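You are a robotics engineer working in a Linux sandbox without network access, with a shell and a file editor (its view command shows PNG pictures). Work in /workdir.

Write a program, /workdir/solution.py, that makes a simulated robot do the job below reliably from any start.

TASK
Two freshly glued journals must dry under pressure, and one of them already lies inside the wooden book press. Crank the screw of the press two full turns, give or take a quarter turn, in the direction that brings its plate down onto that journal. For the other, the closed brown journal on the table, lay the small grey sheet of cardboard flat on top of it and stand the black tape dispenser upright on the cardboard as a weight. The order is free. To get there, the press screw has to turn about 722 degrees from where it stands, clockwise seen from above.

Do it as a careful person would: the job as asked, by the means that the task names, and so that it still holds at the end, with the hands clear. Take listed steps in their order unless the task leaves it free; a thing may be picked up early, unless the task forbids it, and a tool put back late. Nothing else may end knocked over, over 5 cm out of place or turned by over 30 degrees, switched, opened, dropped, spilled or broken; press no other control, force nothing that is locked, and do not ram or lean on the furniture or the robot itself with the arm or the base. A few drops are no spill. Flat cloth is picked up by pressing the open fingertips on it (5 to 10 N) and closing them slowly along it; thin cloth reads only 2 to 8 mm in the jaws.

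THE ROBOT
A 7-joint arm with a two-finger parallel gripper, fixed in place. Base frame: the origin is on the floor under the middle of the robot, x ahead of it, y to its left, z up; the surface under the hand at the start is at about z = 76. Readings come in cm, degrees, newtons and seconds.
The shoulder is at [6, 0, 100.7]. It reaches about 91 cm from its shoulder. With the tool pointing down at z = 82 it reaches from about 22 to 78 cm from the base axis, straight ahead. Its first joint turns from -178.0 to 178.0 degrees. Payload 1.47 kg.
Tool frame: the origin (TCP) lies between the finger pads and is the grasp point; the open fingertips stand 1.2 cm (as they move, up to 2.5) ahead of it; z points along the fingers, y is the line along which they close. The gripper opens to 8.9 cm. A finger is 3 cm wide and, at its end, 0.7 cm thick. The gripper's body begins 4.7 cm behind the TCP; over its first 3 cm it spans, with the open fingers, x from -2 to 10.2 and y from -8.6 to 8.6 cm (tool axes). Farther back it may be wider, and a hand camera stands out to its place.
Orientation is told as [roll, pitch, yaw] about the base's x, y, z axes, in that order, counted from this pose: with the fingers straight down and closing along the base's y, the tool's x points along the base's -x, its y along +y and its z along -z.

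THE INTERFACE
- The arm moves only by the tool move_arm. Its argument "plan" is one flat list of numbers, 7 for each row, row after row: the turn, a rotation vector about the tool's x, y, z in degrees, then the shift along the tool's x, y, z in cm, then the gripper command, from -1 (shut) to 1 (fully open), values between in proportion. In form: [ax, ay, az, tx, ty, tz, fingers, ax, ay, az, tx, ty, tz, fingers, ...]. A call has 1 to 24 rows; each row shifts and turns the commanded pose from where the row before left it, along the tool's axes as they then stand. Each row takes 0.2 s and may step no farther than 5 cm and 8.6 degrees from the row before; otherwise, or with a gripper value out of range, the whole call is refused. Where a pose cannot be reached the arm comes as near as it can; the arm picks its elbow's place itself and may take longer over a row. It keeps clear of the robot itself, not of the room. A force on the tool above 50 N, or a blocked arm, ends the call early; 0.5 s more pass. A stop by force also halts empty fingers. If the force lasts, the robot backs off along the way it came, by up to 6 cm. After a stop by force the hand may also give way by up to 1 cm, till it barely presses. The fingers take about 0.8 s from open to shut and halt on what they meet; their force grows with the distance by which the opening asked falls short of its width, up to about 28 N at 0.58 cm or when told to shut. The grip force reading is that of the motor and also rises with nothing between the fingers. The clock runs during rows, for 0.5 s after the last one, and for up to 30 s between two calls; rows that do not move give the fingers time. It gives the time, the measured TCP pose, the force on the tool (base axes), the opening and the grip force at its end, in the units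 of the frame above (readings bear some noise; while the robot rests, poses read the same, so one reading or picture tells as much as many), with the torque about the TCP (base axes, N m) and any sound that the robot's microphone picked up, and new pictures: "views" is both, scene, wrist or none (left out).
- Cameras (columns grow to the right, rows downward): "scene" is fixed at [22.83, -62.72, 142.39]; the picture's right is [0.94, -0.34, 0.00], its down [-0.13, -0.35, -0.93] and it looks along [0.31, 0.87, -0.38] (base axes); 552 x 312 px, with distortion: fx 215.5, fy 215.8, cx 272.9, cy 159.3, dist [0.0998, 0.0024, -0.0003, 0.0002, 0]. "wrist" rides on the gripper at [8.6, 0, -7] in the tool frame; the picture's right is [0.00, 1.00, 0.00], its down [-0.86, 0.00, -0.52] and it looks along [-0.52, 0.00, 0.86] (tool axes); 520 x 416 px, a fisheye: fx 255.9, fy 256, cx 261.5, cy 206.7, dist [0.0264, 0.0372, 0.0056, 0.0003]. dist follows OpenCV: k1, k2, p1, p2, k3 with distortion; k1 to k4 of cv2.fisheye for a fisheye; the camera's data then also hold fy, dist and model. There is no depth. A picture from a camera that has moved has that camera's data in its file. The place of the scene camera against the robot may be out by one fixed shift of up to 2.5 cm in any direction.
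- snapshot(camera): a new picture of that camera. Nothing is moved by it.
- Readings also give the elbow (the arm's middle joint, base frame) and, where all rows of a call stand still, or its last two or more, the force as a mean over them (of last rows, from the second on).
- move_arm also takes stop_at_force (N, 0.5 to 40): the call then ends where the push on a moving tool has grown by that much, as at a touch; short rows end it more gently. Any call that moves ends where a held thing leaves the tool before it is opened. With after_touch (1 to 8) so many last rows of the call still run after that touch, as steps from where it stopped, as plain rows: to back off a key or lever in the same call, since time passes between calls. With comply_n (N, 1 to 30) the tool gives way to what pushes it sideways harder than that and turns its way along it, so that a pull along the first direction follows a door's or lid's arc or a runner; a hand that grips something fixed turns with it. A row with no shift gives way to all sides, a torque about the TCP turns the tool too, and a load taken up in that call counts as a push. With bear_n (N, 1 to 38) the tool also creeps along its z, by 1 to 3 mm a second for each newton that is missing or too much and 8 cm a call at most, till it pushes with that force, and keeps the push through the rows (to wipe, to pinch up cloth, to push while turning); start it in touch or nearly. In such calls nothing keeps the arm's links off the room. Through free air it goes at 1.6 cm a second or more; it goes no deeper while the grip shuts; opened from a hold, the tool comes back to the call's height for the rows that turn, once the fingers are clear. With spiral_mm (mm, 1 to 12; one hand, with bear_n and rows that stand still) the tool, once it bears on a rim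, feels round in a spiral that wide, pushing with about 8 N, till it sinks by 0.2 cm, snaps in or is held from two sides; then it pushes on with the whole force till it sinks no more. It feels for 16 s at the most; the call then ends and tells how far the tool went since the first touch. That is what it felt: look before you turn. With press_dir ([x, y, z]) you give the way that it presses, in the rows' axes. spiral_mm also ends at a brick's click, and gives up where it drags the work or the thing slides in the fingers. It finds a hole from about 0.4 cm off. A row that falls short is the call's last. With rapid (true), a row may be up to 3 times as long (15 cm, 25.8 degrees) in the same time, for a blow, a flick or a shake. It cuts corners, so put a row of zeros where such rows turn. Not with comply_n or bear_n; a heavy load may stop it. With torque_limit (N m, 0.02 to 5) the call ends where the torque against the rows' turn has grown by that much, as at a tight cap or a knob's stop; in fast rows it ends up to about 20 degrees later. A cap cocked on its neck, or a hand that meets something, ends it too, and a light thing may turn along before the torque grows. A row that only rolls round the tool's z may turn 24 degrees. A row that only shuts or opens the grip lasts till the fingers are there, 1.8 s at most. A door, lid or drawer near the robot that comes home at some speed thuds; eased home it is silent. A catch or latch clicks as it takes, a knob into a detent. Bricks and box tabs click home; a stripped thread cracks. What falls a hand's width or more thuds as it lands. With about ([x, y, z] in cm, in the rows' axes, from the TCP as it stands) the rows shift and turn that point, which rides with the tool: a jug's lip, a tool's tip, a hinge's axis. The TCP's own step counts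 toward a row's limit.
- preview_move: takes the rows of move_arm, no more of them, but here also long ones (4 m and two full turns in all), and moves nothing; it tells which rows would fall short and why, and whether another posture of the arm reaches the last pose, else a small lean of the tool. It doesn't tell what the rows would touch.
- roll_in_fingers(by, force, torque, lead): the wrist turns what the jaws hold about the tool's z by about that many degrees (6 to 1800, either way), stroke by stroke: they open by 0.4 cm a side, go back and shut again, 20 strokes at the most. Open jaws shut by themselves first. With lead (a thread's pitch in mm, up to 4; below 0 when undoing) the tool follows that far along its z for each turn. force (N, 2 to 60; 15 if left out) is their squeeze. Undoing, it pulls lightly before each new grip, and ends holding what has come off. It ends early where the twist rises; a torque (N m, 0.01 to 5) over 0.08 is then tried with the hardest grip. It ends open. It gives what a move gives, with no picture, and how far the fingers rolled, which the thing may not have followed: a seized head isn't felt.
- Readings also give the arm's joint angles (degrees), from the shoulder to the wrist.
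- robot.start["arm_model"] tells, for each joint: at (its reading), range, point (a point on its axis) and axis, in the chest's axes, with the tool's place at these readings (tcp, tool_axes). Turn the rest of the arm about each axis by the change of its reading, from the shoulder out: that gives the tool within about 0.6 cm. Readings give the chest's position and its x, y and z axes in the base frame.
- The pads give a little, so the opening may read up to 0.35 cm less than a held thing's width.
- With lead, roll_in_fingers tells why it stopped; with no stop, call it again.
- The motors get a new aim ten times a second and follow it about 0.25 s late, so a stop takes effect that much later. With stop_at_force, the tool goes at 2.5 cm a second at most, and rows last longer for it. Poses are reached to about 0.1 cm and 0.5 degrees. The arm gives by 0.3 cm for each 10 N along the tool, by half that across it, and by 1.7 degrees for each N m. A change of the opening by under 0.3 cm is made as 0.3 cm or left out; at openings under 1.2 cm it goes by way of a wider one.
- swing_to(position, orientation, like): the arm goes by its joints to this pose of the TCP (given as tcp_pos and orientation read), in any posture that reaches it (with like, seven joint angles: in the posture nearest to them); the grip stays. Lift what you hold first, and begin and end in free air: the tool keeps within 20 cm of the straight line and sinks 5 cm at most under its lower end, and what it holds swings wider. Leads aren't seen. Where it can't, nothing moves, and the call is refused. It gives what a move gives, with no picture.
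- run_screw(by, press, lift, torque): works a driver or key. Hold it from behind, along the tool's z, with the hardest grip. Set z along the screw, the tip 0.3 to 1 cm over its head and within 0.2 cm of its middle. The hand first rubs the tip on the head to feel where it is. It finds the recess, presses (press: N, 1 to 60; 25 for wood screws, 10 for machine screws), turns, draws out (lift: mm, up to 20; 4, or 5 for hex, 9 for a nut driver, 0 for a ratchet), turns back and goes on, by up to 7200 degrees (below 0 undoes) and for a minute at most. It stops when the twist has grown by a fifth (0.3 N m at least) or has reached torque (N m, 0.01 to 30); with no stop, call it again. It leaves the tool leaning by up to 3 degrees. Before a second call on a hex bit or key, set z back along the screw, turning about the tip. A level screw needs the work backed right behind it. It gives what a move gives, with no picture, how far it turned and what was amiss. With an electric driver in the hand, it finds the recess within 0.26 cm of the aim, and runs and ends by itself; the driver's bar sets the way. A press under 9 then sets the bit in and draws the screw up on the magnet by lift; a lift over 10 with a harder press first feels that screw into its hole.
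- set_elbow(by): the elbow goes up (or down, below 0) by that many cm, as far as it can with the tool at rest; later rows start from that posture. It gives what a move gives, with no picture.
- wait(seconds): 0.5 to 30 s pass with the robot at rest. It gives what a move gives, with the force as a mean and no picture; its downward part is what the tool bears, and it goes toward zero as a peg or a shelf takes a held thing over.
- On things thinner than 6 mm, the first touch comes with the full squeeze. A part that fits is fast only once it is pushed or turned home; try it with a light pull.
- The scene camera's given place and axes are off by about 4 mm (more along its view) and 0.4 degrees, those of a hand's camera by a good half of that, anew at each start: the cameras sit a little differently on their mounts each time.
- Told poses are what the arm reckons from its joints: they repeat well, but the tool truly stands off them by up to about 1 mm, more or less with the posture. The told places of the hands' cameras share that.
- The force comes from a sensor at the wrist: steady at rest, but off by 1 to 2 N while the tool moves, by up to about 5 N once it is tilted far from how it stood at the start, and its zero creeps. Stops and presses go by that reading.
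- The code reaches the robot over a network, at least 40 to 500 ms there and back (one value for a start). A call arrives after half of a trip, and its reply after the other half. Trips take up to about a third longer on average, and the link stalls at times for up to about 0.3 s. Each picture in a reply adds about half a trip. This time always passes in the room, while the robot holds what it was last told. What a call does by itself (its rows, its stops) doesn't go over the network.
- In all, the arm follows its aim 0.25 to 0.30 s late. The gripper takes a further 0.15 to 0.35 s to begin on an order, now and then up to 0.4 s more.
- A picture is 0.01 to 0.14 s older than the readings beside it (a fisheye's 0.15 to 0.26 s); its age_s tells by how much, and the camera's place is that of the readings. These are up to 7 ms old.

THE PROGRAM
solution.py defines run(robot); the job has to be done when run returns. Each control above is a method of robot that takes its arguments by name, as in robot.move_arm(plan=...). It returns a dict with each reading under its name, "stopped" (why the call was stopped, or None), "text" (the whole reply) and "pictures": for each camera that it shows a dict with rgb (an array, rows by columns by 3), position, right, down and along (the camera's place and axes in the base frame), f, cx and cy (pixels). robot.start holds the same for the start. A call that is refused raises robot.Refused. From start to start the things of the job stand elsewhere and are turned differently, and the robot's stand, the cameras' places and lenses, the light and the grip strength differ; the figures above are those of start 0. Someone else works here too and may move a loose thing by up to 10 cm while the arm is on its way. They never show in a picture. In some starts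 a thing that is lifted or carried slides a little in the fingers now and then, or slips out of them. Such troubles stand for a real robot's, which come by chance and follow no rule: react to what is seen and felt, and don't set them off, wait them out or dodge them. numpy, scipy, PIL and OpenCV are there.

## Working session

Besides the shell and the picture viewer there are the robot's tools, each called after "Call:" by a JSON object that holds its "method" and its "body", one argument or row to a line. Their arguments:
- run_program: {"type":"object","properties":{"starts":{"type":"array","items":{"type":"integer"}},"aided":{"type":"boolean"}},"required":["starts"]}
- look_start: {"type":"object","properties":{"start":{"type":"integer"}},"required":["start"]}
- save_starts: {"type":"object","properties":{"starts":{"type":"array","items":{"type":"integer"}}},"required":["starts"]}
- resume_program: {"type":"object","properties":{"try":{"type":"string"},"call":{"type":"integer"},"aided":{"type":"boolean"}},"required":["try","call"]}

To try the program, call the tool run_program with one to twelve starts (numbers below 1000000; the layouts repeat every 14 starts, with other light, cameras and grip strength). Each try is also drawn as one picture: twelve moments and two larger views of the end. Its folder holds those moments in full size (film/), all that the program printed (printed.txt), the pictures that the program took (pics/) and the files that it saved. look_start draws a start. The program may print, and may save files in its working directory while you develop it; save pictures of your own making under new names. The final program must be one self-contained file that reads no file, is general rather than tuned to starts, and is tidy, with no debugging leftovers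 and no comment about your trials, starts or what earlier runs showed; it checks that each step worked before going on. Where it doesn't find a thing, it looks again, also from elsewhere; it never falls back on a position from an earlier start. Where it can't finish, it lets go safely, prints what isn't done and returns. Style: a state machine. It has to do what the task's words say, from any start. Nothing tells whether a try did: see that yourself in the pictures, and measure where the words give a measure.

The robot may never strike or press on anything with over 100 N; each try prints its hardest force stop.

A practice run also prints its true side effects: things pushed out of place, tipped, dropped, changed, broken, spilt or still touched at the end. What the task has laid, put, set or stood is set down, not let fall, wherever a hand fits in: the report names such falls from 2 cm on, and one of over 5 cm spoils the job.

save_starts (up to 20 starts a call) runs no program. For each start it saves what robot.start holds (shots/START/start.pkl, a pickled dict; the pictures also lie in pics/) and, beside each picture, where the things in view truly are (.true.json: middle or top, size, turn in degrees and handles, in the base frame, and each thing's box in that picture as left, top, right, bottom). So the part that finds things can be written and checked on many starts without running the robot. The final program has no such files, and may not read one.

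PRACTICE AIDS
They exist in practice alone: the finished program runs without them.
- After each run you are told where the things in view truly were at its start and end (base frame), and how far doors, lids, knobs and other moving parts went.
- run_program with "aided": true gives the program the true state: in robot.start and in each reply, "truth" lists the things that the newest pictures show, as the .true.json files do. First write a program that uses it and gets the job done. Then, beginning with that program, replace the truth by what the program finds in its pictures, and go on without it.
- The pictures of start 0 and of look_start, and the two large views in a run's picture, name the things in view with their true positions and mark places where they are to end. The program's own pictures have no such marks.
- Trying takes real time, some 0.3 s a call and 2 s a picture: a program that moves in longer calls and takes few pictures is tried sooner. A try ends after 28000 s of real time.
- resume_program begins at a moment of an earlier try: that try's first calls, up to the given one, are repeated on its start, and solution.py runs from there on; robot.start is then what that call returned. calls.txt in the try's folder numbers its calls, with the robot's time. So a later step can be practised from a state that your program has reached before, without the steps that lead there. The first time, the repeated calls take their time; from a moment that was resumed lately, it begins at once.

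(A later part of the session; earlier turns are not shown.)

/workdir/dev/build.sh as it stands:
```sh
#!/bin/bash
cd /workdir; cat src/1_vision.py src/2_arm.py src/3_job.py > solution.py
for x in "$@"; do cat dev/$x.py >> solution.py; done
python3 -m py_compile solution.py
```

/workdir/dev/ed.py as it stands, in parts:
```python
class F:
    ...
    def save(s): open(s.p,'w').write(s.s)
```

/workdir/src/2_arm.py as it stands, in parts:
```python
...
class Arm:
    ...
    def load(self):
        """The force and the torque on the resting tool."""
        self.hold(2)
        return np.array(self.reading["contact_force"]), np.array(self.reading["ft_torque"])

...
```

Call:
{"method": "run_program", "body": {
  "starts": [100,101,102,103,104,105,106,107,108,109,110,111]
}}

```text
start 100: the program ran to its end; ended at 286 s after 121 calls; force stops 0; side effects: none; picture: runs/018_start100/film.png
truly, at the start (base frame, cm): press screw middle [74.9, 0.8, 98.9], turned to 1278.0 degrees (shut 0.0, open 2925.0); grey board middle [51.7, 28.6, 76.1], turned -138.0 degrees; sewn journal middle [43.0, 9.0, 76.9], turned -90.0 degrees; tape dispenser middle [30.1, -7.9, 79.6], turned -149.0 degrees
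truly, at the end (base frame, cm): press screw middle [73.9, 0.8, 97.4], turned to 1955.4 degrees (shut 0.0, open 2925.0); grey board middle [42.9, 9.1, 78.3], turned 90.0 degrees; sewn journal middle [43.0, 9.0, 76.9], turned -90.0 degrees; tape dispenser middle [42.6, 9.3, 82.0], turned -180.0 degrees; brown journal front board middle [43.0, 8.9, 78.1], turned to -0.0 degrees (shut 0.0, open 175.0)
truly, parts that move: press screw turns from 0 (shut) to 2925 (open) degrees: 1278 at the start, 1278 to 1955.4 on the way, 1955.4 at the end; brown journal front board turns from 0 (shut) to 175 (open) degrees: -0 at the start, -0 to -0 on the way, -0 at the end; press platen slides from 0 (shut) to 65 (open) mm: 28.4 at the start, 28.4 to 43.5 on the way, 43.5 at the end; fifth signature turns from 0 (shut) to 175 (open) degrees: -0 at the start, -0 to -0 on the way, -0 at the end; fourth signature turns from 0 (shut) to 175 (open) degrees: -0 at the start, -0 to -0 on the way, -0 at the end; third signature turns from 0 (shut) to 175 (open) degrees: -0 at the start, -0 to -0 on the way, -0 at the end; second signature turns from 0 (shut) to 175 (open) degrees: -0 at the start, -0 to -0 on the way, -0 at the end
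Done: the screw went 678 degrees, and the brown journal is weighted.

start 101: the program ran to its end; ended at 279 s after 112 calls; force stops 0; side effects: none; picture: runs/018_start101/film.png
truly, at the start (base frame, cm): press screw middle [74.9, -4.2, 98.9], turned to 1278.0 degrees (shut 0.0, open 2925.0); grey board middle [50.3, 28.8, 76.1], turned 78.0 degrees; sewn journal middle [45.7, 7.9, 76.9], turned -173.0 degrees; tape dispenser middle [30.6, -13.2, 79.6], turned 70.0 degrees
truly, at the end (base frame, cm): press screw middle [73.9, -4.3, 97.4], turned to 1954.4 degrees (shut 0.0, open 2925.0); grey board middle [45.7, 8.2, 78.3], turned 7.0 degrees; sewn journal middle [45.7, 7.9, 76.9], turned -173.0 degrees; tape dispenser middle [46.3, 8.4, 82.0], turned 96.0 degrees; brown journal front board middle [45.6, 7.9, 78.1], turned to -0.0 degrees (shut 0.0, open 175.0)
truly, parts that move: press screw turns from 0 (shut) to 2925 (open) degrees: 1278 at the start, 1278 to 1954.4 on the way, 1954.4 at the end; brown journal front board turns from 0 (shut) to 175 (open) degrees: -0 at the start, -0 to -0 on the way, -0 at the end; press platen slides from 0 (shut) to 65 (open) mm: 28.4 at the start, 28.4 to 43.4 on the way, 43.4 at the end; fifth signature turns from 0 (shut) to 175 (open) degrees: -0 at the start, -0 to -0 on the way, -0 at the end; fourth signature turns from 0 (shut) to 175 (open) degrees: -0 at the start, -0 to -0 on the way, -0 at the end; third signature turns from 0 (shut) to 175 (open) degrees: -0 at the start, -0 to -0 on the way, -0 at the end; second signature turns from 0 (shut) to 175 (open) degrees: -0 at the start, -0 to -0 on the way, -0 at the end
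Done: the screw went 677 degrees, and the brown journal is weighted.

start 102: the program ran to its end; ended at 263 s after 109 calls; force stops 0; side effects: none; picture: runs/018_start102/film.png
truly, at the start (base frame, cm): press screw middle [79.9, 0.8, 98.9], turned to 1278.0 degrees (shut 0.0, open 2925.0); grey board middle [61.3, 35.3, 76.1], turned 171.0 degrees; sewn journal middle [35.8, 12.9, 76.9], turned 93.0 degrees; tape dispenser middle [34.1, -8.9, 79.6], turned -174.0 degrees; brown journal front board middle [35.8, 13.0, 78.1], turned to -0.0 degrees (shut 0.0, open 175.0)
truly, at the end (base frame, cm): press screw middle [78.9, 0.8, 97.4], turned to 1955.9 degrees (shut 0.0, open 2925.0); grey board middle [36.0, 12.9, 78.3], turned 93.0 degrees; sewn journal middle [35.8, 12.9, 76.9], turned 93.0 degrees; tape dispenser middle [35.8, 12.6, 82.0], turned -177.0 degrees; brown journal front board middle [35.8, 13.0, 78.1], turned to -0.0 degrees (shut 0.0, open 175.0)
truly, parts that move: press screw turns from 0 (shut) to 2925 (open) degrees: 1278 at the start, 1278 to 1955.9 on the way, 1955.9 at the end; brown journal front board turns from 0 (shut) to 175 (open) degrees: -0 at the start, -0 to -0 on the way, -0 at the end; press platen slides from 0 (shut) to 65 (open) mm: 28.4 at the start, 28.4 to 43.5 on the way, 43.5 at the end; fifth signature turns from 0 (shut) to 175 (open) degrees: -0 at the start, -0 to -0 on the way, -0 at the end; fourth signature turns from 0 (shut) to 175 (open) degrees: -0 at the start, -0 to -0 on the way, -0 at the end; third signature turns from 0 (shut) to 175 (open) degrees: -0 at the start, -0 to -0 on the way, -0 at the end; second signature turns from 0 (shut) to 175 (open) degrees: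 -0 at the start, -0 to -0 on the way, -0 at the end; cover spine turns from 90 (shut) to 0 (open) degrees: -0 at the start, -0 to -0 on the way, -0 at the end
Done: the screw went 678 degrees, and the brown journal is weighted.

start 103: the program ran to its end; ended at 257 s after 111 calls; force stops 0; side effects: none; picture: runs/018_start103/film.png
truly, at the start (base frame, cm): press screw middle [79.9, 0.8, 98.9], turned to 1278.0 degrees (shut 0.0, open 2925.0); grey board middle [55.9, 39.2, 76.1], turned -70.0 degrees; sewn journal middle [36.5, 7.3, 76.9], turned 92.0 degrees; tape dispenser middle [38.0, -14.2, 79.6], turned 4.0 degrees
truly, at the end (base frame, cm): press screw middle [79.0, 0.8, 97.4], turned to 1956.8 degrees (shut 0.0, open 2925.0); grey board middle [36.5, 7.5, 78.3], turned -87.0 degrees; sewn journal middle [36.5, 7.3, 76.9], turned 92.0 degrees; tape dispenser middle [36.4, 7.4, 82.0], turned 3.0 degrees; brown journal front board middle [36.5, 7.4, 78.1], turned to -0.0 degrees (shut 0.0, open 175.0)
truly, parts that move: press screw turns from 0 (shut) to 2925 (open) degrees: 1278 at the start, 1277.7 to 1956.8 on the way, 1956.8 at the end; brown journal front board turns from 0 (shut) to 175 (open) degrees: -0 at the start, -0 to -0 on the way, -0 at the end; press platen slides from 0 (shut) to 65 (open) mm: 28.4 at the start, 28.4 to 43.5 on the way, 43.5 at the end; green journal front board turns from 0 (shut) to 175 (open) degrees: -0 at the start, -0 to -0 on the way, -0 at the end; fifth signature turns from 0 (shut) to 175 (open) degrees: -0 at the start, -0 to -0 on the way, -0 at the end; fourth signature turns from 0 (shut) to 175 (open) degrees: -0 at the start, -0 to -0 on the way, -0 at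 the end; second signature turns from 0 (shut) to 175 (open) degrees: -0 at the start, -0 to -0 on the way, -0 at the end; third signature turns from 0 (shut) to 175 (open) degrees: -0 at the start, -0 to -0 on the way, -0 at the end
Done: the screw went 680 degrees, and the brown journal is weighted.

start 104: the program ran to its end; ended at 276 s after 110 calls; force stops 0; side effects: none; picture: runs/018_start104/film.png
truly, at the start (base frame, cm): press screw middle [74.9, 0.8, 98.9], turned to 1278.0 degrees (shut 0.0, open 2925.0); grey board middle [50.5, 28.8, 76.1], turned 71.0 degrees; sewn journal middle [24.9, 8.7, 76.9], turned 177.0 degrees; tape dispenser middle [42.7, -0.3, 79.6], turned -108.0 degrees
truly, at the end (base frame, cm): press screw middle [74.0, 0.8, 97.4], turned to 1957.0 degrees (shut 0.0, open 2925.0); grey board middle [24.6, 8.1, 78.3], turned -3.0 degrees; sewn journal middle [24.9, 8.7, 76.9], turned 177.0 degrees; tape dispenser middle [24.6, 8.2, 82.0], turned -93.0 degrees
truly, parts that move: press screw turns from 0 (shut) to 2925 (open) degrees: 1278 at the start, 1277.8 to 1957 on the way, 1957 at the end; press platen slides from 0 (shut) to 65 (open) mm: 28.4 at the start, 28.4 to 43.5 on the way, 43.5 at the end; fifth signature turns from 0 (shut) to 175 (open) degrees: -0 at the start, -0 to -0 on the way, -0 at the end; fourth signature turns from 0 (shut) to 175 (open) degrees: -0 at the start, -0 to -0 on the way, -0 at the end; third signature turns from 0 (shut) to 175 (open) degrees: -0 at the start, -0 to -0 on the way, -0 at the end; second signature turns from 0 (shut) to 175 (open) degrees: -0 at the start, -0 to -0 on the way, -0 at the end; brown journal front board turns from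 0 (shut) to 175 (open) degrees: -0 at the start, -0 to -0 on the way, -0 at the end
Done: the screw went 679 degrees, and the brown journal is weighted.

start 105: the program ran to its end; ended at 263 s after 110 calls; force stops 0; side effects: none; picture: runs/018_start105/film.png
truly, at the start (base frame, cm): press screw middle [74.9, -4.2, 98.9], turned to 1278.0 degrees (shut 0.0, open 2925.0); grey board middle [53.8, 33.1, 76.1], turned -93.0 degrees; sewn journal middle [29.9, 8.5, 76.9], turned -6.0 degrees; tape dispenser middle [31.2, -11.0, 79.6], turned -12.0 degrees; brown journal front board middle [29.9, 8.5, 78.1], turned to -0.0 degrees (shut 0.0, open 175.0)
truly, at the end (base frame, cm): press screw middle [73.9, -4.2, 97.4], turned to 1955.9 degrees (shut 0.0, open 2925.0); grey board middle [29.6, 9.0, 78.3], turned 175.0 degrees; sewn journal middle [29.9, 8.5, 76.9], turned -6.0 degrees; tape dispenser middle [29.5, 9.6, 82.0], turned 84.0 degrees; brown journal front board middle [30.0, 8.5, 78.1], turned to -0.0 degrees (shut 0.0, open 175.0)
truly, parts that move: press screw turns from 0 (shut) to 2925 (open) degrees: 1278 at the start, 1277.2 to 1955.9 on the way, 1955.9 at the end; brown journal front board turns from 0 (shut) to 175 (open) degrees: -0 at the start, -0 to -0 on the way, -0 at the end; press platen slides from 0 (shut) to 65 (open) mm: 28.4 at the start, 28.4 to 43.5 on the way, 43.5 at the end; fifth signature turns from 0 (shut) to 175 (open) degrees: -0 at the start, -0 to -0 on the way, -0 at the end; fourth signature turns from 0 (shut) to 175 (open) degrees: -0 at the start, -0 to -0 on the way, -0 at the end; third signature turns from 0 (shut) to 175 (open) degrees: -0 at the start, -0 to -0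 on the way, -0 at the end; second signature turns from 0 (shut) to 175 (open) degrees: -0 at the start, -0 to -0 on the way, -0 at the end
Done: the screw went 678 degrees, and the brown journal is weighted.

start 106: the program ran to its end; ended at 254 s after 110 calls; force stops 0; side effects: none; picture: runs/018_start106/film.png
truly, at the start (base frame, cm): press screw middle [74.9, 0.8, 98.9], turned to 1278.0 degrees (shut 0.0, open 2925.0); grey board middle [51.6, 37.5, 76.1], turned -70.0 degrees; sewn journal middle [35.2, 19.4, 76.9], turned 87.0 degrees; tape dispenser middle [38.1, -10.5, 79.6], turned -18.0 degrees; brown journal front board middle [35.2, 19.5, 78.1], turned to -0.0 degrees (shut 0.0, open 175.0)
truly, at the end (base frame, cm): press screw middle [73.9, 0.8, 97.4], turned to 1955.6 degrees (shut 0.0, open 2925.0); grey board middle [35.4, 19.6, 78.3], turned -93.0 degrees; sewn journal middle [35.2, 19.4, 76.9], turned 87.0 degrees; tape dispenser middle [35.5, 19.5, 82.0], turned -3.0 degrees; brown journal front board middle [35.2, 19.5, 78.1], turned to -0.0 degrees (shut 0.0, open 175.0)
truly, parts that move: press screw turns from 0 (shut) to 2925 (open) degrees: 1278 at the start, 1278 to 1955.6 on the way, 1955.6 at the end; brown journal front board turns from 0 (shut) to 175 (open) degrees: -0 at the start, -0 to -0 on the way, -0 at the end; press platen slides from 0 (shut) to 65 (open) mm: 28.4 at the start, 28.4 to 43.5 on the way, 43.5 at the end; fifth signature turns from 0 (shut) to 175 (open) degrees: -0 at the start, -0 to -0 on the way, -0 at the end; fourth signature turns from 0 (shut) to 175 (open) degrees: -0 at the start, -0 to -0 on the way, -0 at the end; second signature turns from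 0 (shut) to 175 (open) degrees: -0 at the start, -0 to -0 on the way, -0 at the end; third signature turns from 0 (shut) to 175 (open) degrees: -0 at the start, -0 to -0 on the way, -0 at the end; cover spine turns from 90 (shut) to 0 (open) degrees: -0 at the start, -0 to -0 on the way, -0 at the end
Done: the screw went 678 degrees, and the brown journal is weighted.

start 107: the program ran to its end; ended at 292 s after 113 calls; force stops 0; side effects: none; picture: runs/018_start107/film.png
truly, at the start (base frame, cm): press screw middle [79.9, -9.2, 98.9], turned to 1278.0 degrees (shut 0.0, open 2925.0); grey board middle [56.9, 20.1, 76.1], turned 6.0 degrees; sewn journal middle [48.0, -1.0, 76.9], turned -90.0 degrees; tape dispenser middle [36.0, -20.4, 79.6], turned 1.0 degrees
truly, at the end (base frame, cm): press screw middle [78.9, -9.2, 97.4], turned to 1956.2 degrees (shut 0.0, open 2925.0); grey board middle [47.7, -0.8, 78.3], turned -90.0 degrees; sewn journal middle [48.0, -1.0, 76.9], turned -90.0 degrees; tape dispenser middle [48.2, -0.5, 82.0], turned 0.0 degrees; brown journal front board middle [48.0, -1.1, 78.1], turned to -0.0 degrees (shut 0.0, open 175.0)
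truly, parts that move: press screw turns from 0 (shut) to 2925 (open) degrees: 1278 at the start, 1276.6 to 1956.2 on the way, 1956.2 at the end; brown journal front board turns from 0 (shut) to 175 (open) degrees: -0 at the start, -0 to -0 on the way, -0 at the end; press platen slides from 0 (shut) to 65 (open) mm: 28.4 at the start, 28.4 to 43.5 on the way, 43.5 at the end; fifth signature turns from 0 (shut) to 175 (open) degrees: -0 at the start, -0 to -0 on the way, -0 at the end; fourth signature turns from 0 (shut) to 175 (open) degrees: -0 at the start, -0 to -0 on the way, -0 at the end; second signature turns from 0 (shut) to 175 (open) degrees: -0 at the start, -0 to -0 on the way, -0 at the end; third signature turns from 0 (shut) to 175 (open) degrees: -0 at the start, -0 to -0 on the way, -0 at the end; cover spine turns from 90 (shut) to 0 (open) degrees: -0 at the start, -0 to -0 on the way, -0 at the end
Done: the screw went 678 degrees, and the brown journal is weighted.

start 108: the program ran to its end; ended at 310 s after 138 calls; force stops 0; side effects: none; picture: runs/018_start108/film.png
truly, at the start (base frame, cm): press screw middle [74.9, 0.8, 98.9], turned to 1278.0 degrees (shut 0.0, open 2925.0); grey board middle [54.1, 32.8, 76.1], turned 174.0 degrees; sewn journal middle [28.7, 18.1, 76.9], turned 85.0 degrees; tape dispenser middle [41.7, -7.6, 79.6], turned -42.0 degrees
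truly, at the end (base frame, cm): press screw middle [73.9, 0.8, 97.4], turned to 1955.8 degrees (shut 0.0, open 2925.0); grey board middle [29.1, 18.3, 78.3], turned 85.0 degrees; sewn journal middle [28.7, 18.1, 76.9], turned 85.0 degrees; tape dispenser middle [29.0, 18.2, 82.0], turned -5.0 degrees; brown journal front board middle [28.7, 18.2, 78.1], turned to -0.0 degrees (shut 0.0, open 175.0)
truly, parts that move: press screw turns from 0 (shut) to 2925 (open) degrees: 1278 at the start, 1278 to 1955.8 on the way, 1955.8 at the end; brown journal front board turns from 0 (shut) to 175 (open) degrees: -0 at the start, -0 to -0 on the way, -0 at the end; press platen slides from 0 (shut) to 65 (open) mm: 28.4 at the start, 28.4 to 43.5 on the way, 43.5 at the end; fifth signature turns from 0 (shut) to 175 (open) degrees: -0 at the start, -0 to -0 on the way, -0 at the end; fourth signature turns from 0 (shut) to 175 (open) degrees: -0 at the start, -0 to -0 on the way, -0 at the end; third signature turns from 0 (shut) to 175 (open) degrees: -0 at the start, -0 to -0 on the way, -0 at the end; second signature turns from 0 (shut) to 175 (open) degrees: -0 at the start, -0 to -0 on the way, -0 at the end
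TAKE_CARD: it found no way there; nothing moved
Done: the screw went 679 degrees, and the brown journal is weighted.

start 109: the program ran to its end; ended at 261 s after 110 calls; force stops 0; side effects: none; picture: runs/018_start109/film.png
truly, at the start (base frame, cm): press screw middle [74.9, -4.2, 98.9], turned to 1278.0 degrees (shut 0.0, open 2925.0); grey board middle [52.4, 25.1, 76.1], turned -54.0 degrees; sewn journal middle [43.0, 4.0, 76.9], turned -90.0 degrees; tape dispenser middle [37.4, -9.3, 79.6], turned 3.0 degrees
truly, at the end (base frame, cm): press screw middle [74.0, -4.2, 97.4], turned to 1960.5 degrees (shut 0.0, open 2925.0); grey board middle [43.2, 4.1, 78.3], turned -90.0 degrees; sewn journal middle [43.0, 4.0, 76.9], turned -90.0 degrees; tape dispenser middle [43.1, 4.0, 82.0], turned -1.0 degrees; brown journal front board middle [43.0, 3.9, 78.1], turned to -0.0 degrees (shut 0.0, open 175.0)
truly, parts that move: press screw turns from 0 (shut) to 2925 (open) degrees: 1278 at the start, 1278 to 1960.5 on the way, 1960.5 at the end; brown journal front board turns from 0 (shut) to 175 (open) degrees: -0 at the start, -0 to -0 on the way, -0 at the end; press platen slides from 0 (shut) to 65 (open) mm: 28.4 at the start, 28.4 to 43.6 on the way, 43.6 at the end; fifth signature turns from 0 (shut) to 175 (open) degrees: -0 at the start, -0 to -0 on the way, -0 at the end; fourth signature turns from 0 (shut) to 175 (open) degrees: -0 at the start, -0 to -0 on the way, -0 at the end; third signature turns from 0 (shut) to 175 (open) degrees: -0 at the start, -0 to -0 on the way, -0 at the end; second signature turns from 0 (shut) to 175 (open) degrees: -0 at the start, -0 to -0 on the way, -0 at the end
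Done: the screw went 683 degrees, and the brown journal is weighted.

start 110: the program ran to its end; ended at 253 s after 110 calls; force stops 0; side effects: none; picture: runs/018_start110/film.png
truly, at the start (base frame, cm): press screw middle [74.9, -4.2, 98.9], turned to 1278.0 degrees (shut 0.0, open 2925.0); grey board middle [49.1, 34.9, 76.1], turned -99.0 degrees; sewn journal middle [34.3, 1.1, 76.9], turned 88.0 degrees; tape dispenser middle [29.5, -16.4, 79.6], turned 27.0 degrees
truly, at the end (base frame, cm): press screw middle [73.9, -4.2, 97.4], turned to 1955.9 degrees (shut 0.0, open 2925.0); grey board middle [34.2, 1.3, 78.3], turned 88.0 degrees; sewn journal middle [34.3, 1.1, 76.9], turned 88.0 degrees; tape dispenser middle [34.5, 1.3, 82.0], turned -2.0 degrees; brown journal front board middle [34.3, 1.2, 78.1], turned to -0.0 degrees (shut 0.0, open 175.0)
truly, parts that move: press screw turns from 0 (shut) to 2925 (open) degrees: 1278 at the start, 1277.3 to 1955.9 on the way, 1955.9 at the end; brown journal front board turns from 0 (shut) to 175 (open) degrees: -0 at the start, -0 to -0 on the way, -0 at the end; press platen slides from 0 (shut) to 65 (open) mm: 28.4 at the start, 28.4 to 43.5 on the way, 43.5 at the end; fifth signature turns from 0 (shut) to 175 (open) degrees: -0 at the start, -0 to -0 on the way, -0 at the end; fourth signature turns from 0 (shut) to 175 (open) degrees: -0 at the start, -0 to -0 on the way, -0 at the end; second signature turns from 0 (shut) to 175 (open) degrees: -0 at the start, -0 to -0 on the way, -0 at the end; third signature turns from 0 (shut) to 175 (open) degrees: -0 at the start, -0 to -0 on the way, -0 at the end
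Done: the screw went 678 degrees, and the brown journal is weighted.

start 111: the program ran to its end; ended at 259 s after 109 calls; force stops 0; side effects: none; picture: runs/018_start111/film.png
truly, at the start (base frame, cm): press screw middle [74.9, -4.2, 98.9], turned to 1278.0 degrees (shut 0.0, open 2925.0); grey board middle [54.1, 28.8, 76.1], turned -170.0 degrees; sewn journal middle [34.8, 17.9, 76.9], turned 179.0 degrees; tape dispenser middle [26.8, -2.8, 79.6], turned 75.0 degrees
truly, at the end (base frame, cm): press screw middle [73.9, -4.3, 97.4], turned to 1954.7 degrees (shut 0.0, open 2925.0); grey board middle [34.8, 17.7, 78.3], turned 180.0 degrees; sewn journal middle [34.8, 17.9, 76.9], turned 179.0 degrees; tape dispenser middle [34.6, 17.5, 82.0], turned 89.0 degrees; brown journal front board middle [34.7, 17.9, 78.1], turned to -0.0 degrees (shut 0.0, open 175.0)
truly, parts that move: press screw turns from 0 (shut) to 2925 (open) degrees: 1278 at the start, 1277.6 to 1954.7 on the way, 1954.7 at the end; brown journal front board turns from 0 (shut) to 175 (open) degrees: -0 at the start, -0 to -0 on the way, -0 at the end; press platen slides from 0 (shut) to 65 (open) mm: 28.4 at the start, 28.4 to 43.4 on the way, 43.4 at the end; fifth signature turns from 0 (shut) to 175 (open) degrees: -0 at the start, -0 to -0 on the way, -0 at the end; fourth signature turns from 0 (shut) to 175 (open) degrees: -0 at the start, -0 to -0 on the way, -0 at the end; third signature turns from 0 (shut) to 175 (open) degrees: -0 at the start, -0 to -0 on the way, -0 at the end; second signature turns from 0 (shut) to 175 (open) degrees: -0 at the start, -0 to -0 on the way, -0 at the end
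Done: the screw went 677 degrees, and the brown journal is weighted.
```

View /workdir/runs/018_start108/film.png

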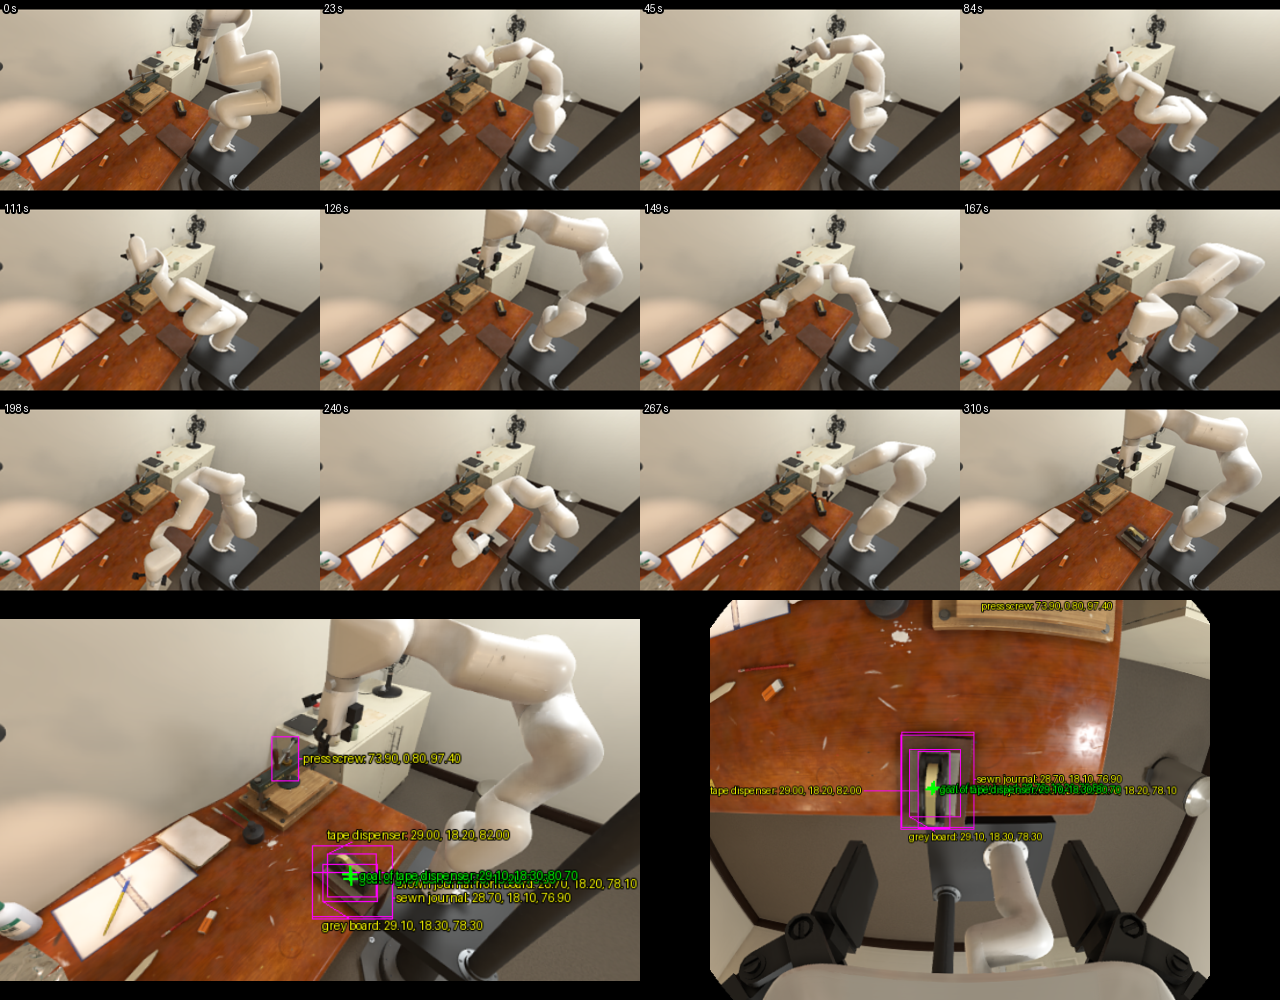

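```bash
cd /workdir && cp solution.py dev/solution_v1_ok.py && ls runs/018_start108 && cut -c1-260 runs/018_start108/calls.txt | sed -n 40,100p
```

```text
calls.txt
film
film.png
pics
printed.txt
solution.py
40 126.1 s move_arm
41 128.2 s move_arm
42 129.1 s move_arm
43 132.6 s move_arm
44 133.5 s move_arm
45 135.4 s move_arm
46 136.3 s move_arm
47 137.7 s move_arm
48 140.2 s move_arm
49 141.1 s move_arm
50 144.0 s move_arm
51 147.9 s move_arm
52 148.8 s move_arm
53 150.3 s move_arm
54 155.4 s move_arm
55 156.3 s move_arm
56 157.8 s move_arm
57 159.1 s move_arm
58 160.1 s move_arm
59 161.8 s move_arm
60 163.8 s move_arm
61 165.8 s move_arm
62 166.7 s move_arm
63 168.6 s move_arm
64 170.4 s move_arm
65 171.3 s move_arm
66 173.1 s swing_to
67 174.6 s move_arm
68 176.9 s move_arm
69 177.8 s move_arm
70 181.1 s move_arm
71 182.0 s move_arm
72 183.1 s move_arm
73 184.0 s move_arm
74 185.4 s move_arm
75 187.9 s move_arm
76 188.8 s move_arm
77 191.7 s move_arm
78 195.6 s move_arm
79 196.5 s move_arm
80 198.1 s move_arm
81 200.0 s move_arm
82 200.9 s move_arm
83 202.4 s move_arm
84 203.7 s move_arm
85 204.6 s move_arm
86 206.3 s move_arm
87 208.4 s move_arm
88 210.3 s move_arm
89 211.2 s move_arm
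90 213.4 s move_arm
91 216.1 s swing_to
92 217.6 s move_arm
93 218.5 s move_arm
94 220.6 s move_arm
95 224.6 s move_arm
96 226.3 s move_arm
97 228.2 s move_arm
98 233.7 s move_arm
99 235.4 s move_arm
100 236.3 s move_arm
```

```bash
cd /workdir && ls runs | tail -3 && cmp solution.py dev/solution_v1_ok.py && dev/build.sh dbg
```

```text
018_start109
018_start110
018_start111
```

Call:
{"method": "run_program", "body": {
  "starts": [108],
  "aided": true
}}

```text
start 108: the program ran to its end; ended at 289 s after 122 calls; force stops 0; side effects: none; picture: runs/019_start108/film.png
truly, at the start (base frame, cm): press screw middle [74.9, 0.8, 98.9], turned to 1278.0 degrees (shut 0.0, open 2925.0); grey board middle [54.1, 32.8, 76.1], turned 174.0 degrees; sewn journal middle [28.7, 18.1, 76.9], turned 85.0 degrees; tape dispenser middle [41.7, -7.6, 79.6], turned -42.0 degrees
truly, at the end (base frame, cm): press screw middle [73.9, 0.7, 97.4], turned to 1954.5 degrees (shut 0.0, open 2925.0); grey board middle [28.9, 18.2, 78.3], turned 84.0 degrees; sewn journal middle [28.7, 18.1, 76.9], turned 85.0 degrees; tape dispenser middle [28.7, 18.0, 82.0], turned -6.0 degrees; brown journal front board middle [28.7, 18.2, 78.1], turned to -0.0 degrees (shut 0.0, open 175.0)
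truly, parts that move: press screw turns from 0 (shut) to 2925 (open) degrees: 1278 at the start, 1278 to 1954.5 on the way, 1954.5 at the end; brown journal front board turns from 0 (shut) to 175 (open) degrees: -0 at the start, -0 to -0 on the way, -0 at the end; press platen slides from 0 (shut) to 65 (open) mm: 28.4 at the start, 28.4 to 43.4 on the way, 43.4 at the end; fifth signature turns from 0 (shut) to 175 (open) degrees: -0 at the start, -0 to -0 on the way, -0 at the end; fourth signature turns from 0 (shut) to 175 (open) degrees: -0 at the start, -0 to -0 on the way, -0 at the end; third signature turns from 0 (shut) to 175 (open) degrees: -0 at the start, -0 to -0 on the way, -0 at the end; second signature turns from 0 (shut) to 175 (open) degrees: -0 at the start, -0 to -0 on the way, -0 at the end
Done: the screw went 678 degrees, and the brown journal is weighted.
```

```bash
cd /workdir && dev/build.sh && python3 dev/ev.py '019*'; cat dev/tail.py; cat dev/j.py; cat dev/dbg.py; sed -n 55,85p runs/019_start108/calls.txt | tr '\n' ';'; python3 dev/tail.py runs/019_start108 52 82 2>&1 | cut -c1-260
```

```text
019_start108 I ap sl ap sl tk lay I td sd I F
     50 slide_card/press_card/feel tcp[54.3,32.6,80.4] C [54.1,32.8,76.1]->([58.2,36.8,76.1],173.0,0,76.0)
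import sys,re
# condensed log lines of calls a..b
run,a,b=sys.argv[1],int(sys.argv[2]),int(sys.argv[3]); n=0
for l in open(f'runs/{run}/log.txt'):
    if l[0]!=' ': n=int(l.split()[0])
    if not a<=n<=b or l.strip().endswith('None') or l.startswith('     load'): continue
    if l[0]!=' ' and not('stopped' in l or re.search(r' [CDJS][\(\-0-9]',l) or re.search('/look ',l)): continue
    l=re.sub(r'stopped in row (\d+): the force on the tool changed.{30,48}po\w* ?',r'touch\1',l); l=re.sub(r' t [\d.]+','',l).replace(', ',',').replace('locate/look_over/look_down/','').replace('     find','  >').replace(' 12.0 ',' ')
    if '/look ' in l: l=re.sub(r' F \[.*?\] op [\d.]+','',l)
    print(l.rstrip()[:200])
import sys,pickle,numpy as np
for run in sys.argv[1:]:
    print(run)
    for n,r in pickle.load(open(f'runs/{run}/pics.pkl','rb')):
        print(' ',n,np.round(r['tcp_pos']).astype(int),np.round(r['orientation']).astype(int),np.round(r['joint angles']).astype(int),np.round(r['elbow']).astype(int))


# ---- development logging only
import sys as _sys, time as _time
_log=open('log.txt','w')
def _w(*a): print(*a,file=_log,flush=True)
_pics=[]
class _Spy:
    def __init__(s,r): s.r=r; s.start=r.start; s.Refused=r.Refused; s.n=0; s.prev={}
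    def __getattr__(s,k):
        def f(**kw):
            s.n+=1
            fr=_sys._getframe(1); who=[]
            while fr:
                if fr.f_code.co_name not in('run','run_part','_run','follow','travel','f','<module>','hold','_tr','_l') and fr.f_code.co_filename==f.__code__.co_filename: who.append(fr.f_code.co_name)
                fr=fr.f_back
            r=getattr(s.r,k)(**kw); tr=''
            for t in r.get('truth',[]):
                n={'grey board':'C','tape dispenser':'D','sewn journal':'J','press screw':'S'}.get(t['name'])
                if not n or (n=='J' and t['centre'][0]>70): continue
                v=t['now']-1278 if n=='S' else (t['centre'],t['yaw'],t['tilt'],t['foot_top_z'][0])
                if s.prev.get(n)!=v: tr+=f' {n}{v}'
                s.prev[n]=v
            if 'tcp_pos' in r: _w(s.n,'/'.join(who[::-1]),'t',r['t'],np.round(r['tcp_pos'],1).tolist(),'F',r['contact_force'],'op',r['opening'],(r['stopped'] or '')[:90],tr)
            if r.get('pictures'): _pics.append((s.n,r))
            return r
        return f
_find=find
def find(view,model,z,centre,reach):
    p=_find(view,model,z,centre,reach)
    n=[k for k,v in globals().items() if v is model][0]
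    _w('     find',n,round(z,1),reach,p and (np.round(p.point[:2],1).tolist(),round(p.yaw,1),round(float(p.quality),2)))
    return p
def run(robot):
    try: Job(_Spy(robot)).run()
    finally: pickle.dump(_pics,open('pics.pkl','wb'))
import pickle
_load=Arm.load
def _l(self):
    r=_load(self); _w('     load',r[0].tolist(),r[1].tolist(),'ty',round(float(r[1]@self.axes[:,1]),3),'heading',round(angle_of(self.axes[:,0]))); return r
Arm.load=_l
55 152.4 s move_arm;56 154.3 s move_arm;57 155.2 s move_arm;58 156.7 s move_arm;59 159.2 s move_arm;60 160.1 s move_arm;61 163.0 s move_arm;62 167.1 s move_arm;63 168.0 s move_arm;64 169.6 s move_arm;65 175.1 s move_arm;66 176.4 s move_arm;67 177.3 s move_arm;68 178.8 s move_arm;69 180.2 s move_arm;70 181.1 s move_arm;71 182.8 s move_arm;72 184.9 s move_arm;73 187.3 s move_arm;74 188.2 s move_arm;75 190.3 s move_arm;76 193.1 s swing_to;77 194.6 s move_arm;78 195.5 s move_arm;79 197.7 s move_arm;80 201.4 s move_arm;81 203.3 s move_arm;82 205.2 s move_arm;83 210.8 s move_arm;84 212.5 s move_arm;85 213.4 s move_arm;Traceback (most recent call last):
  File "/workdir/dev/tail.py", line 4, in <module>
    for l in open(f'runs/{run}/log.txt'):
             ~~~~^^^^^^^^^^^^^^^^^^^^^^^
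FileNotFoundError: [Errno 2] No such file or directory: 'runs/runs/019_start108/log.txt'
```

```bash
cd /workdir && ls runs/018_start108/pics | head -80; cat runs/018_start108/printed.txt
```

```text
000_scene.json
000_scene.png
000_wrist.json
000_wrist.png
003_wrist.json
003_wrist.png
006_wrist.json
006_wrist.png
008_wrist.json
008_wrist.png
049_wrist.json
049_wrist.png
051_wrist.json
051_wrist.png
055_wrist.json
055_wrist.png
057_wrist.json
057_wrist.png
060_wrist.json
060_wrist.png
063_wrist.json
063_wrist.png
067_wrist.json
067_wrist.png
071_wrist.json
071_wrist.png
075_wrist.json
075_wrist.png
079_wrist.json
079_wrist.png
089_wrist.json
089_wrist.png
091_wrist.json
091_wrist.png
093_wrist.json
093_wrist.png
097_wrist.json
097_wrist.png
100_wrist.json
100_wrist.png
104_wrist.json
104_wrist.png
107_wrist.json
107_wrist.png
112_wrist.json
112_wrist.png
116_wrist.json
116_wrist.png
124_wrist.json
124_wrist.png
138_wrist.json
138_wrist.png
140_wrist.json
140_wrist.png
144_wrist.json
144_wrist.png
154_wrist.json
154_wrist.png
162_wrist.json
162_wrist.png
TAKE_CARD: it found no way there; nothing moved
Done: the screw went 679 degrees, and the brown journal is weighted.
```

```bash
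cd /workdir && python3 - <<'E'
import json,glob,numpy as np
from PIL import Image,ImageDraw
ns=['060','063','067','071','075','079','093','100','104','107','112','116']
W=Image.new('RGB',(4*390,3*312))
for i,n in enumerate(ns):
    j=json.load(open(f'runs/018_start108/pics/{n}_wrist.json'))
    print(n,{k:(np.round(v,2).tolist()) for k,v in j.items() if k in('position','along','right')})
    im=Image.open(f'runs/018_start108/pics/{n}_wrist.png').resize((390,312)); ImageDraw.Draw(im).text((5,5),n,fill='yellow')
    W.paste(im,(i%4*390,i//4*312))
W.save('pics/m108.png')
E
python3 dev/tail.py 019_start108 60 80 | cut -c1-200; python3 dev/j.py 019_start108 | sed -n 14,24p
```

```text
060 {'position': [39.67, 39.79, 107.98], 'right': [0.76, -0.65, 0.01], 'along': [-0.18, -0.22, -0.96]}
063 {'position': [62.18, 36.05, 91.95], 'right': [0.41, -0.91, -0.01], 'along': [-0.47, -0.21, -0.86]}
067 {'position': [62.31, 36.01, 84.54], 'right': [0.41, -0.91, -0.01], 'along': [-0.47, -0.21, -0.86]}
071 {'position': [33.6, 51.06, 84.52], 'right': [0.49, -0.87, 0.0], 'along': [-0.45, -0.25, -0.86]}
075 {'position': [29.14, 51.08, 84.45], 'right': [0.51, -0.86, 0.0], 'along': [-0.45, -0.26, -0.85]}
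079 {'position': [21.88, 46.86, 107.9], 'right': [0.95, -0.32, 0.0], 'along': [-0.09, -0.27, -0.96]}
093 {'position': [23.17, 46.83, 108.01], 'right': [0.94, -0.34, -0.0], 'along': [-0.1, -0.26, -0.96]}
100 {'position': [29.01, 51.09, 84.5], 'right': [0.5, -0.87, 0.0], 'along': [-0.45, -0.26, -0.86]}
104 {'position': [33.08, 51.45, 84.52], 'right': [0.5, -0.87, 0.0], 'along': [-0.45, -0.26, -0.86]}
107 {'position': [28.91, 51.3, 84.47], 'right': [0.49, -0.87, 0.0], 'along': [-0.45, -0.26, -0.86]}
112 {'position': [21.81, 47.14, 108.03], 'right': [0.95, -0.31, -0.0], 'along': [-0.09, -0.27, -0.96]}
116 {'position': [3.09, 55.45, 89.0], 'right': [0.01, -0.0, 1.0], 'along': [0.86, -0.52, -0.0]}
60 slide_card/press_card/confirm/look [58.5,36.7,85.1]
  > SHADED_CARD 76.2 ([58.2,36.6],82.8,0.94)
62 slide_card/press_card/feel [58.4,36.7,77.5] F [-0.3,0.3,0.8] op 8.89 touch17
63 slide_card/press_card/confirm/look [58.4,36.7,77.5]
  > SHADED_CARD 76.2 ([58.2,36.7],82.2,0.8)
65 slide_card/drag_card [29.8,47.4,77.4] F [1.2,-2.0,7.1] op 8.92   C([29.6,47.4,76.1],180.0,0,76.0)
66 slide_card/drag_card [26.2,50.0,77.5] F [0.8,-1.1,6.5] op 8.92   C([26.0,50.0,76.1],-179.0,0,76.0)
67 slide_card/drag_card/look [26.2,50.0,77.5]
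  > SHADED_CARD 76.2 ([26.2,49.9],89.1,0.74)
68 slide_card/drag_card [26.1,50.0,77.5] F [0.9,-1.9,6.5] op 8.92   C([25.9,50.0,76.1],-179.0,0,76.0)
69 slide_card/drag_card [21.8,50.2,77.5] F [1.9,0.2,5.8] op 8.92   C([21.7,50.2,76.1],-178.0,0,76.0)
70 slide_card/drag_card/look [21.8,50.2,77.5]   C([21.6,50.2,76.1],-178.0,0,76.0)
  > SHADED_CARD 76.2 ([21.7,50.0],91.6,0.73)
71 slide_card/leave_card/move [21.5,50.0,78.6] F [-0.4,0.1,-0.1] op 8.89   C([21.6,50.1,76.1],-178.0,0,76.0)
74 take_card/look [19.8,43.9,99.1]
  > CARD 76.2 ([21.7,50.0],91.6,0.98)
78 take_card/look [10.4,49.6,88.9]
  > CARD 76.2 ([21.5,50.1],92.0,0.94)
  60 [58 37 85] [   0    0 -172] [32 40  4 80 -3 60 28] [ 25  12 120]
  63 [58 37 78] [   0    0 -172] [34 46  1 83 -1 51 27] [ 26  14 117]
  67 [26 50 77] [   0    0 -164] [ 60  29   8 112  -7  39  57] [ 15  17 124]
  70 [22 50 77] [   0    0 -163] [ 63  27  10 115  -7  38  61] [ 13  16 124]
  74 [20 44 99] [   0   15 -107] [ 61 -14  11 132   3  46  -2] [  4  -1 130]
  78 [10 50 89] [ 90   0 -88] [101  43  16 104 -78 111  60] [  0  23 119]
  85 [29 23 84] [ 66   0 175] [ 58  35   5 105 -23 104  77] [ 17  18 122]
  97 [24 14 99] [   0   15 -142] [ 34 -70   3 164   4  71  -3] [-16 -14 116]
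  99 [35 -6 99] [  0  15 168] [  2 -50 -12 156 -12  58  10] [-13  -2 124]
  102 [41 -7 87] [  0   0 138] [  0 -13 -12 148  -4  45  33] [  4  -1 130]
  111 [29 18 83] [  0   0 174] [ 15 -23  26 162  16  39  32] [ -1   0 129]
```

View /workdir/pics/m108.png

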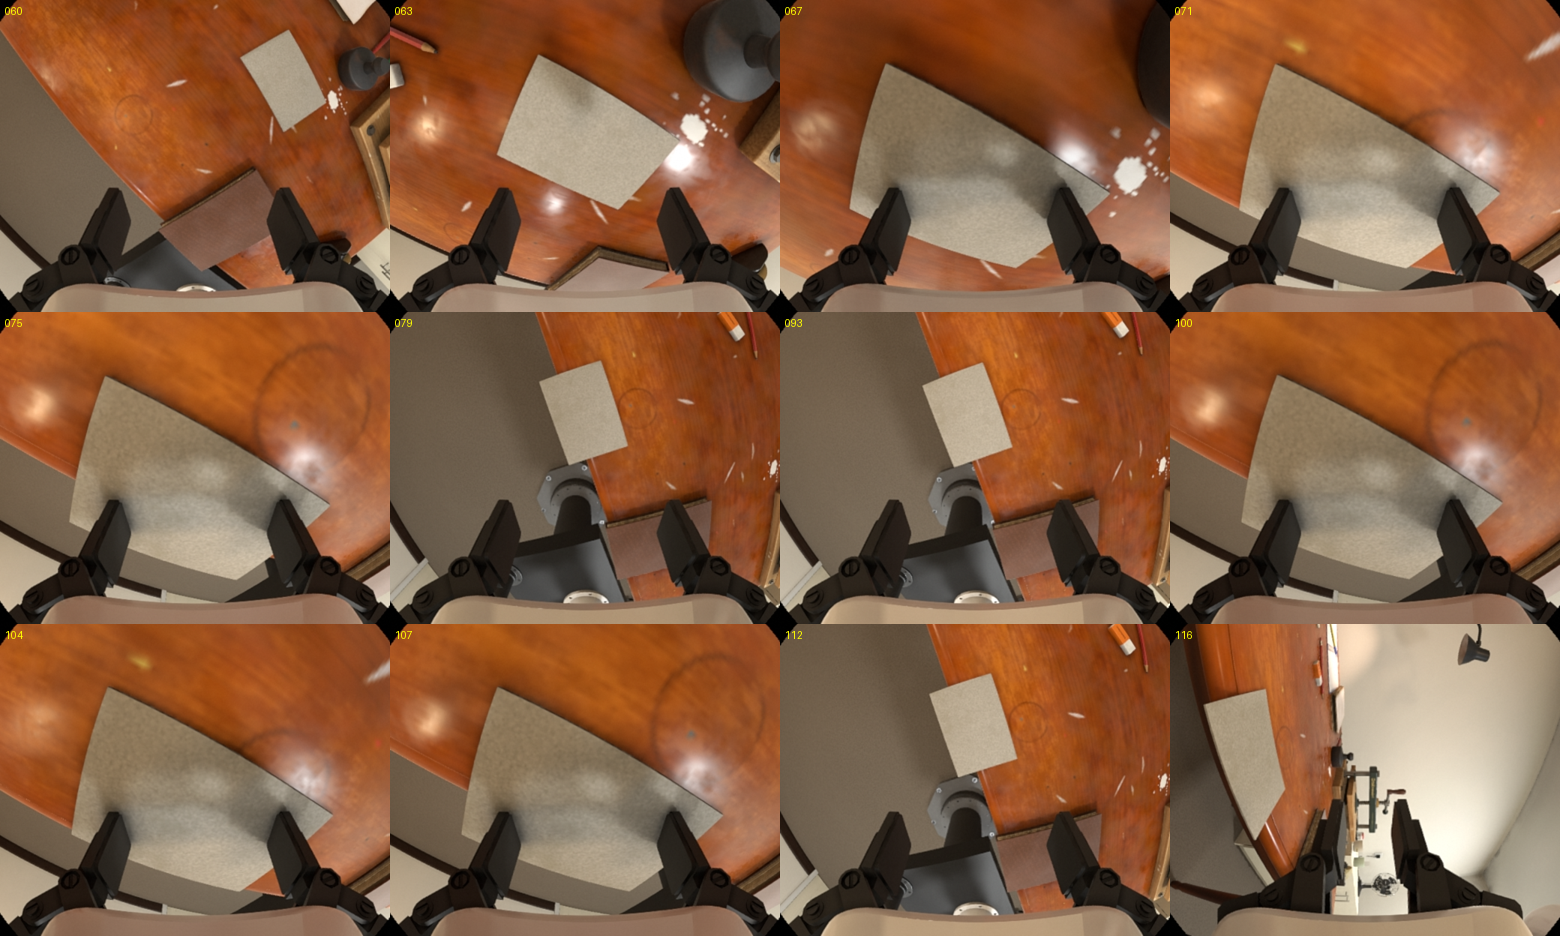

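```bash
cd /workdir && ls dev; cat > dev/fk.py <<'E'
import pickle,numpy as np
from scipy.spatial.transform import Rotation as R
S=pickle.load(open('/workdir/shots/0/start.pkl','rb')); M=S['arm_model']
E
python3 - <<'E'
exec(open('/workdir/dev/fk.py').read())
import pprint; pprint.pprint(M,width=200); print(S['chest position'])
E
```

```text
base.py
build.sh
cam.py
dbg.py
ed.py
ev.py
exp_board.py
exp_lay.py
inj.py
j.py
list.py
mont.py
show.py
solution_v1_ok.py
stats.py
sum.py
t.py
t2.py
t3.py
t4.py
t5.py
t6.py
t7.py
tail.py
vtest.py
{'at': [23.83, -8.24, 8.71, 88.74, 1.2, 99.4, -147.31],
 'axis': [[0.0, 0.0, 1.0], [-0.4041, 0.9147, 0.0], [-0.1311, -0.0579, 0.9897], [-0.5365, 0.8436, -0.0217], [0.8306, 0.5324, 0.1634], [-0.5395, 0.842, -0.001], [0.0006, -0.0008, -1.0]],
 'point': [[6.0, 0.0, 0.0], [6.0, 0.0, 0.0], [2.16, -1.7, 29.0], [6.54, 1.11, 29.74], [33.82, 18.8, 42.98], [33.82, 18.8, 42.98], [40.23, 22.89, 33.28]],
 'range': [[-175.0, 175.0], [-116.0, 118.0], [-175.0, 175.0], [-3.0, 181.0], [-175.0, 175.0], [-95.0, 178.0], [-175.0, 175.0]],
 'slides': [False, False, False, False, False, False, False],
 'tcp': [40.24, 22.88, 18.3],
 'tool_axes': [[-1.0, 0.0007, -0.0006], [0.0007, 1.0, -0.0008], [0.0006, -0.0008, -1.0]]}
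[0.02, -0.0, 100.71]
```

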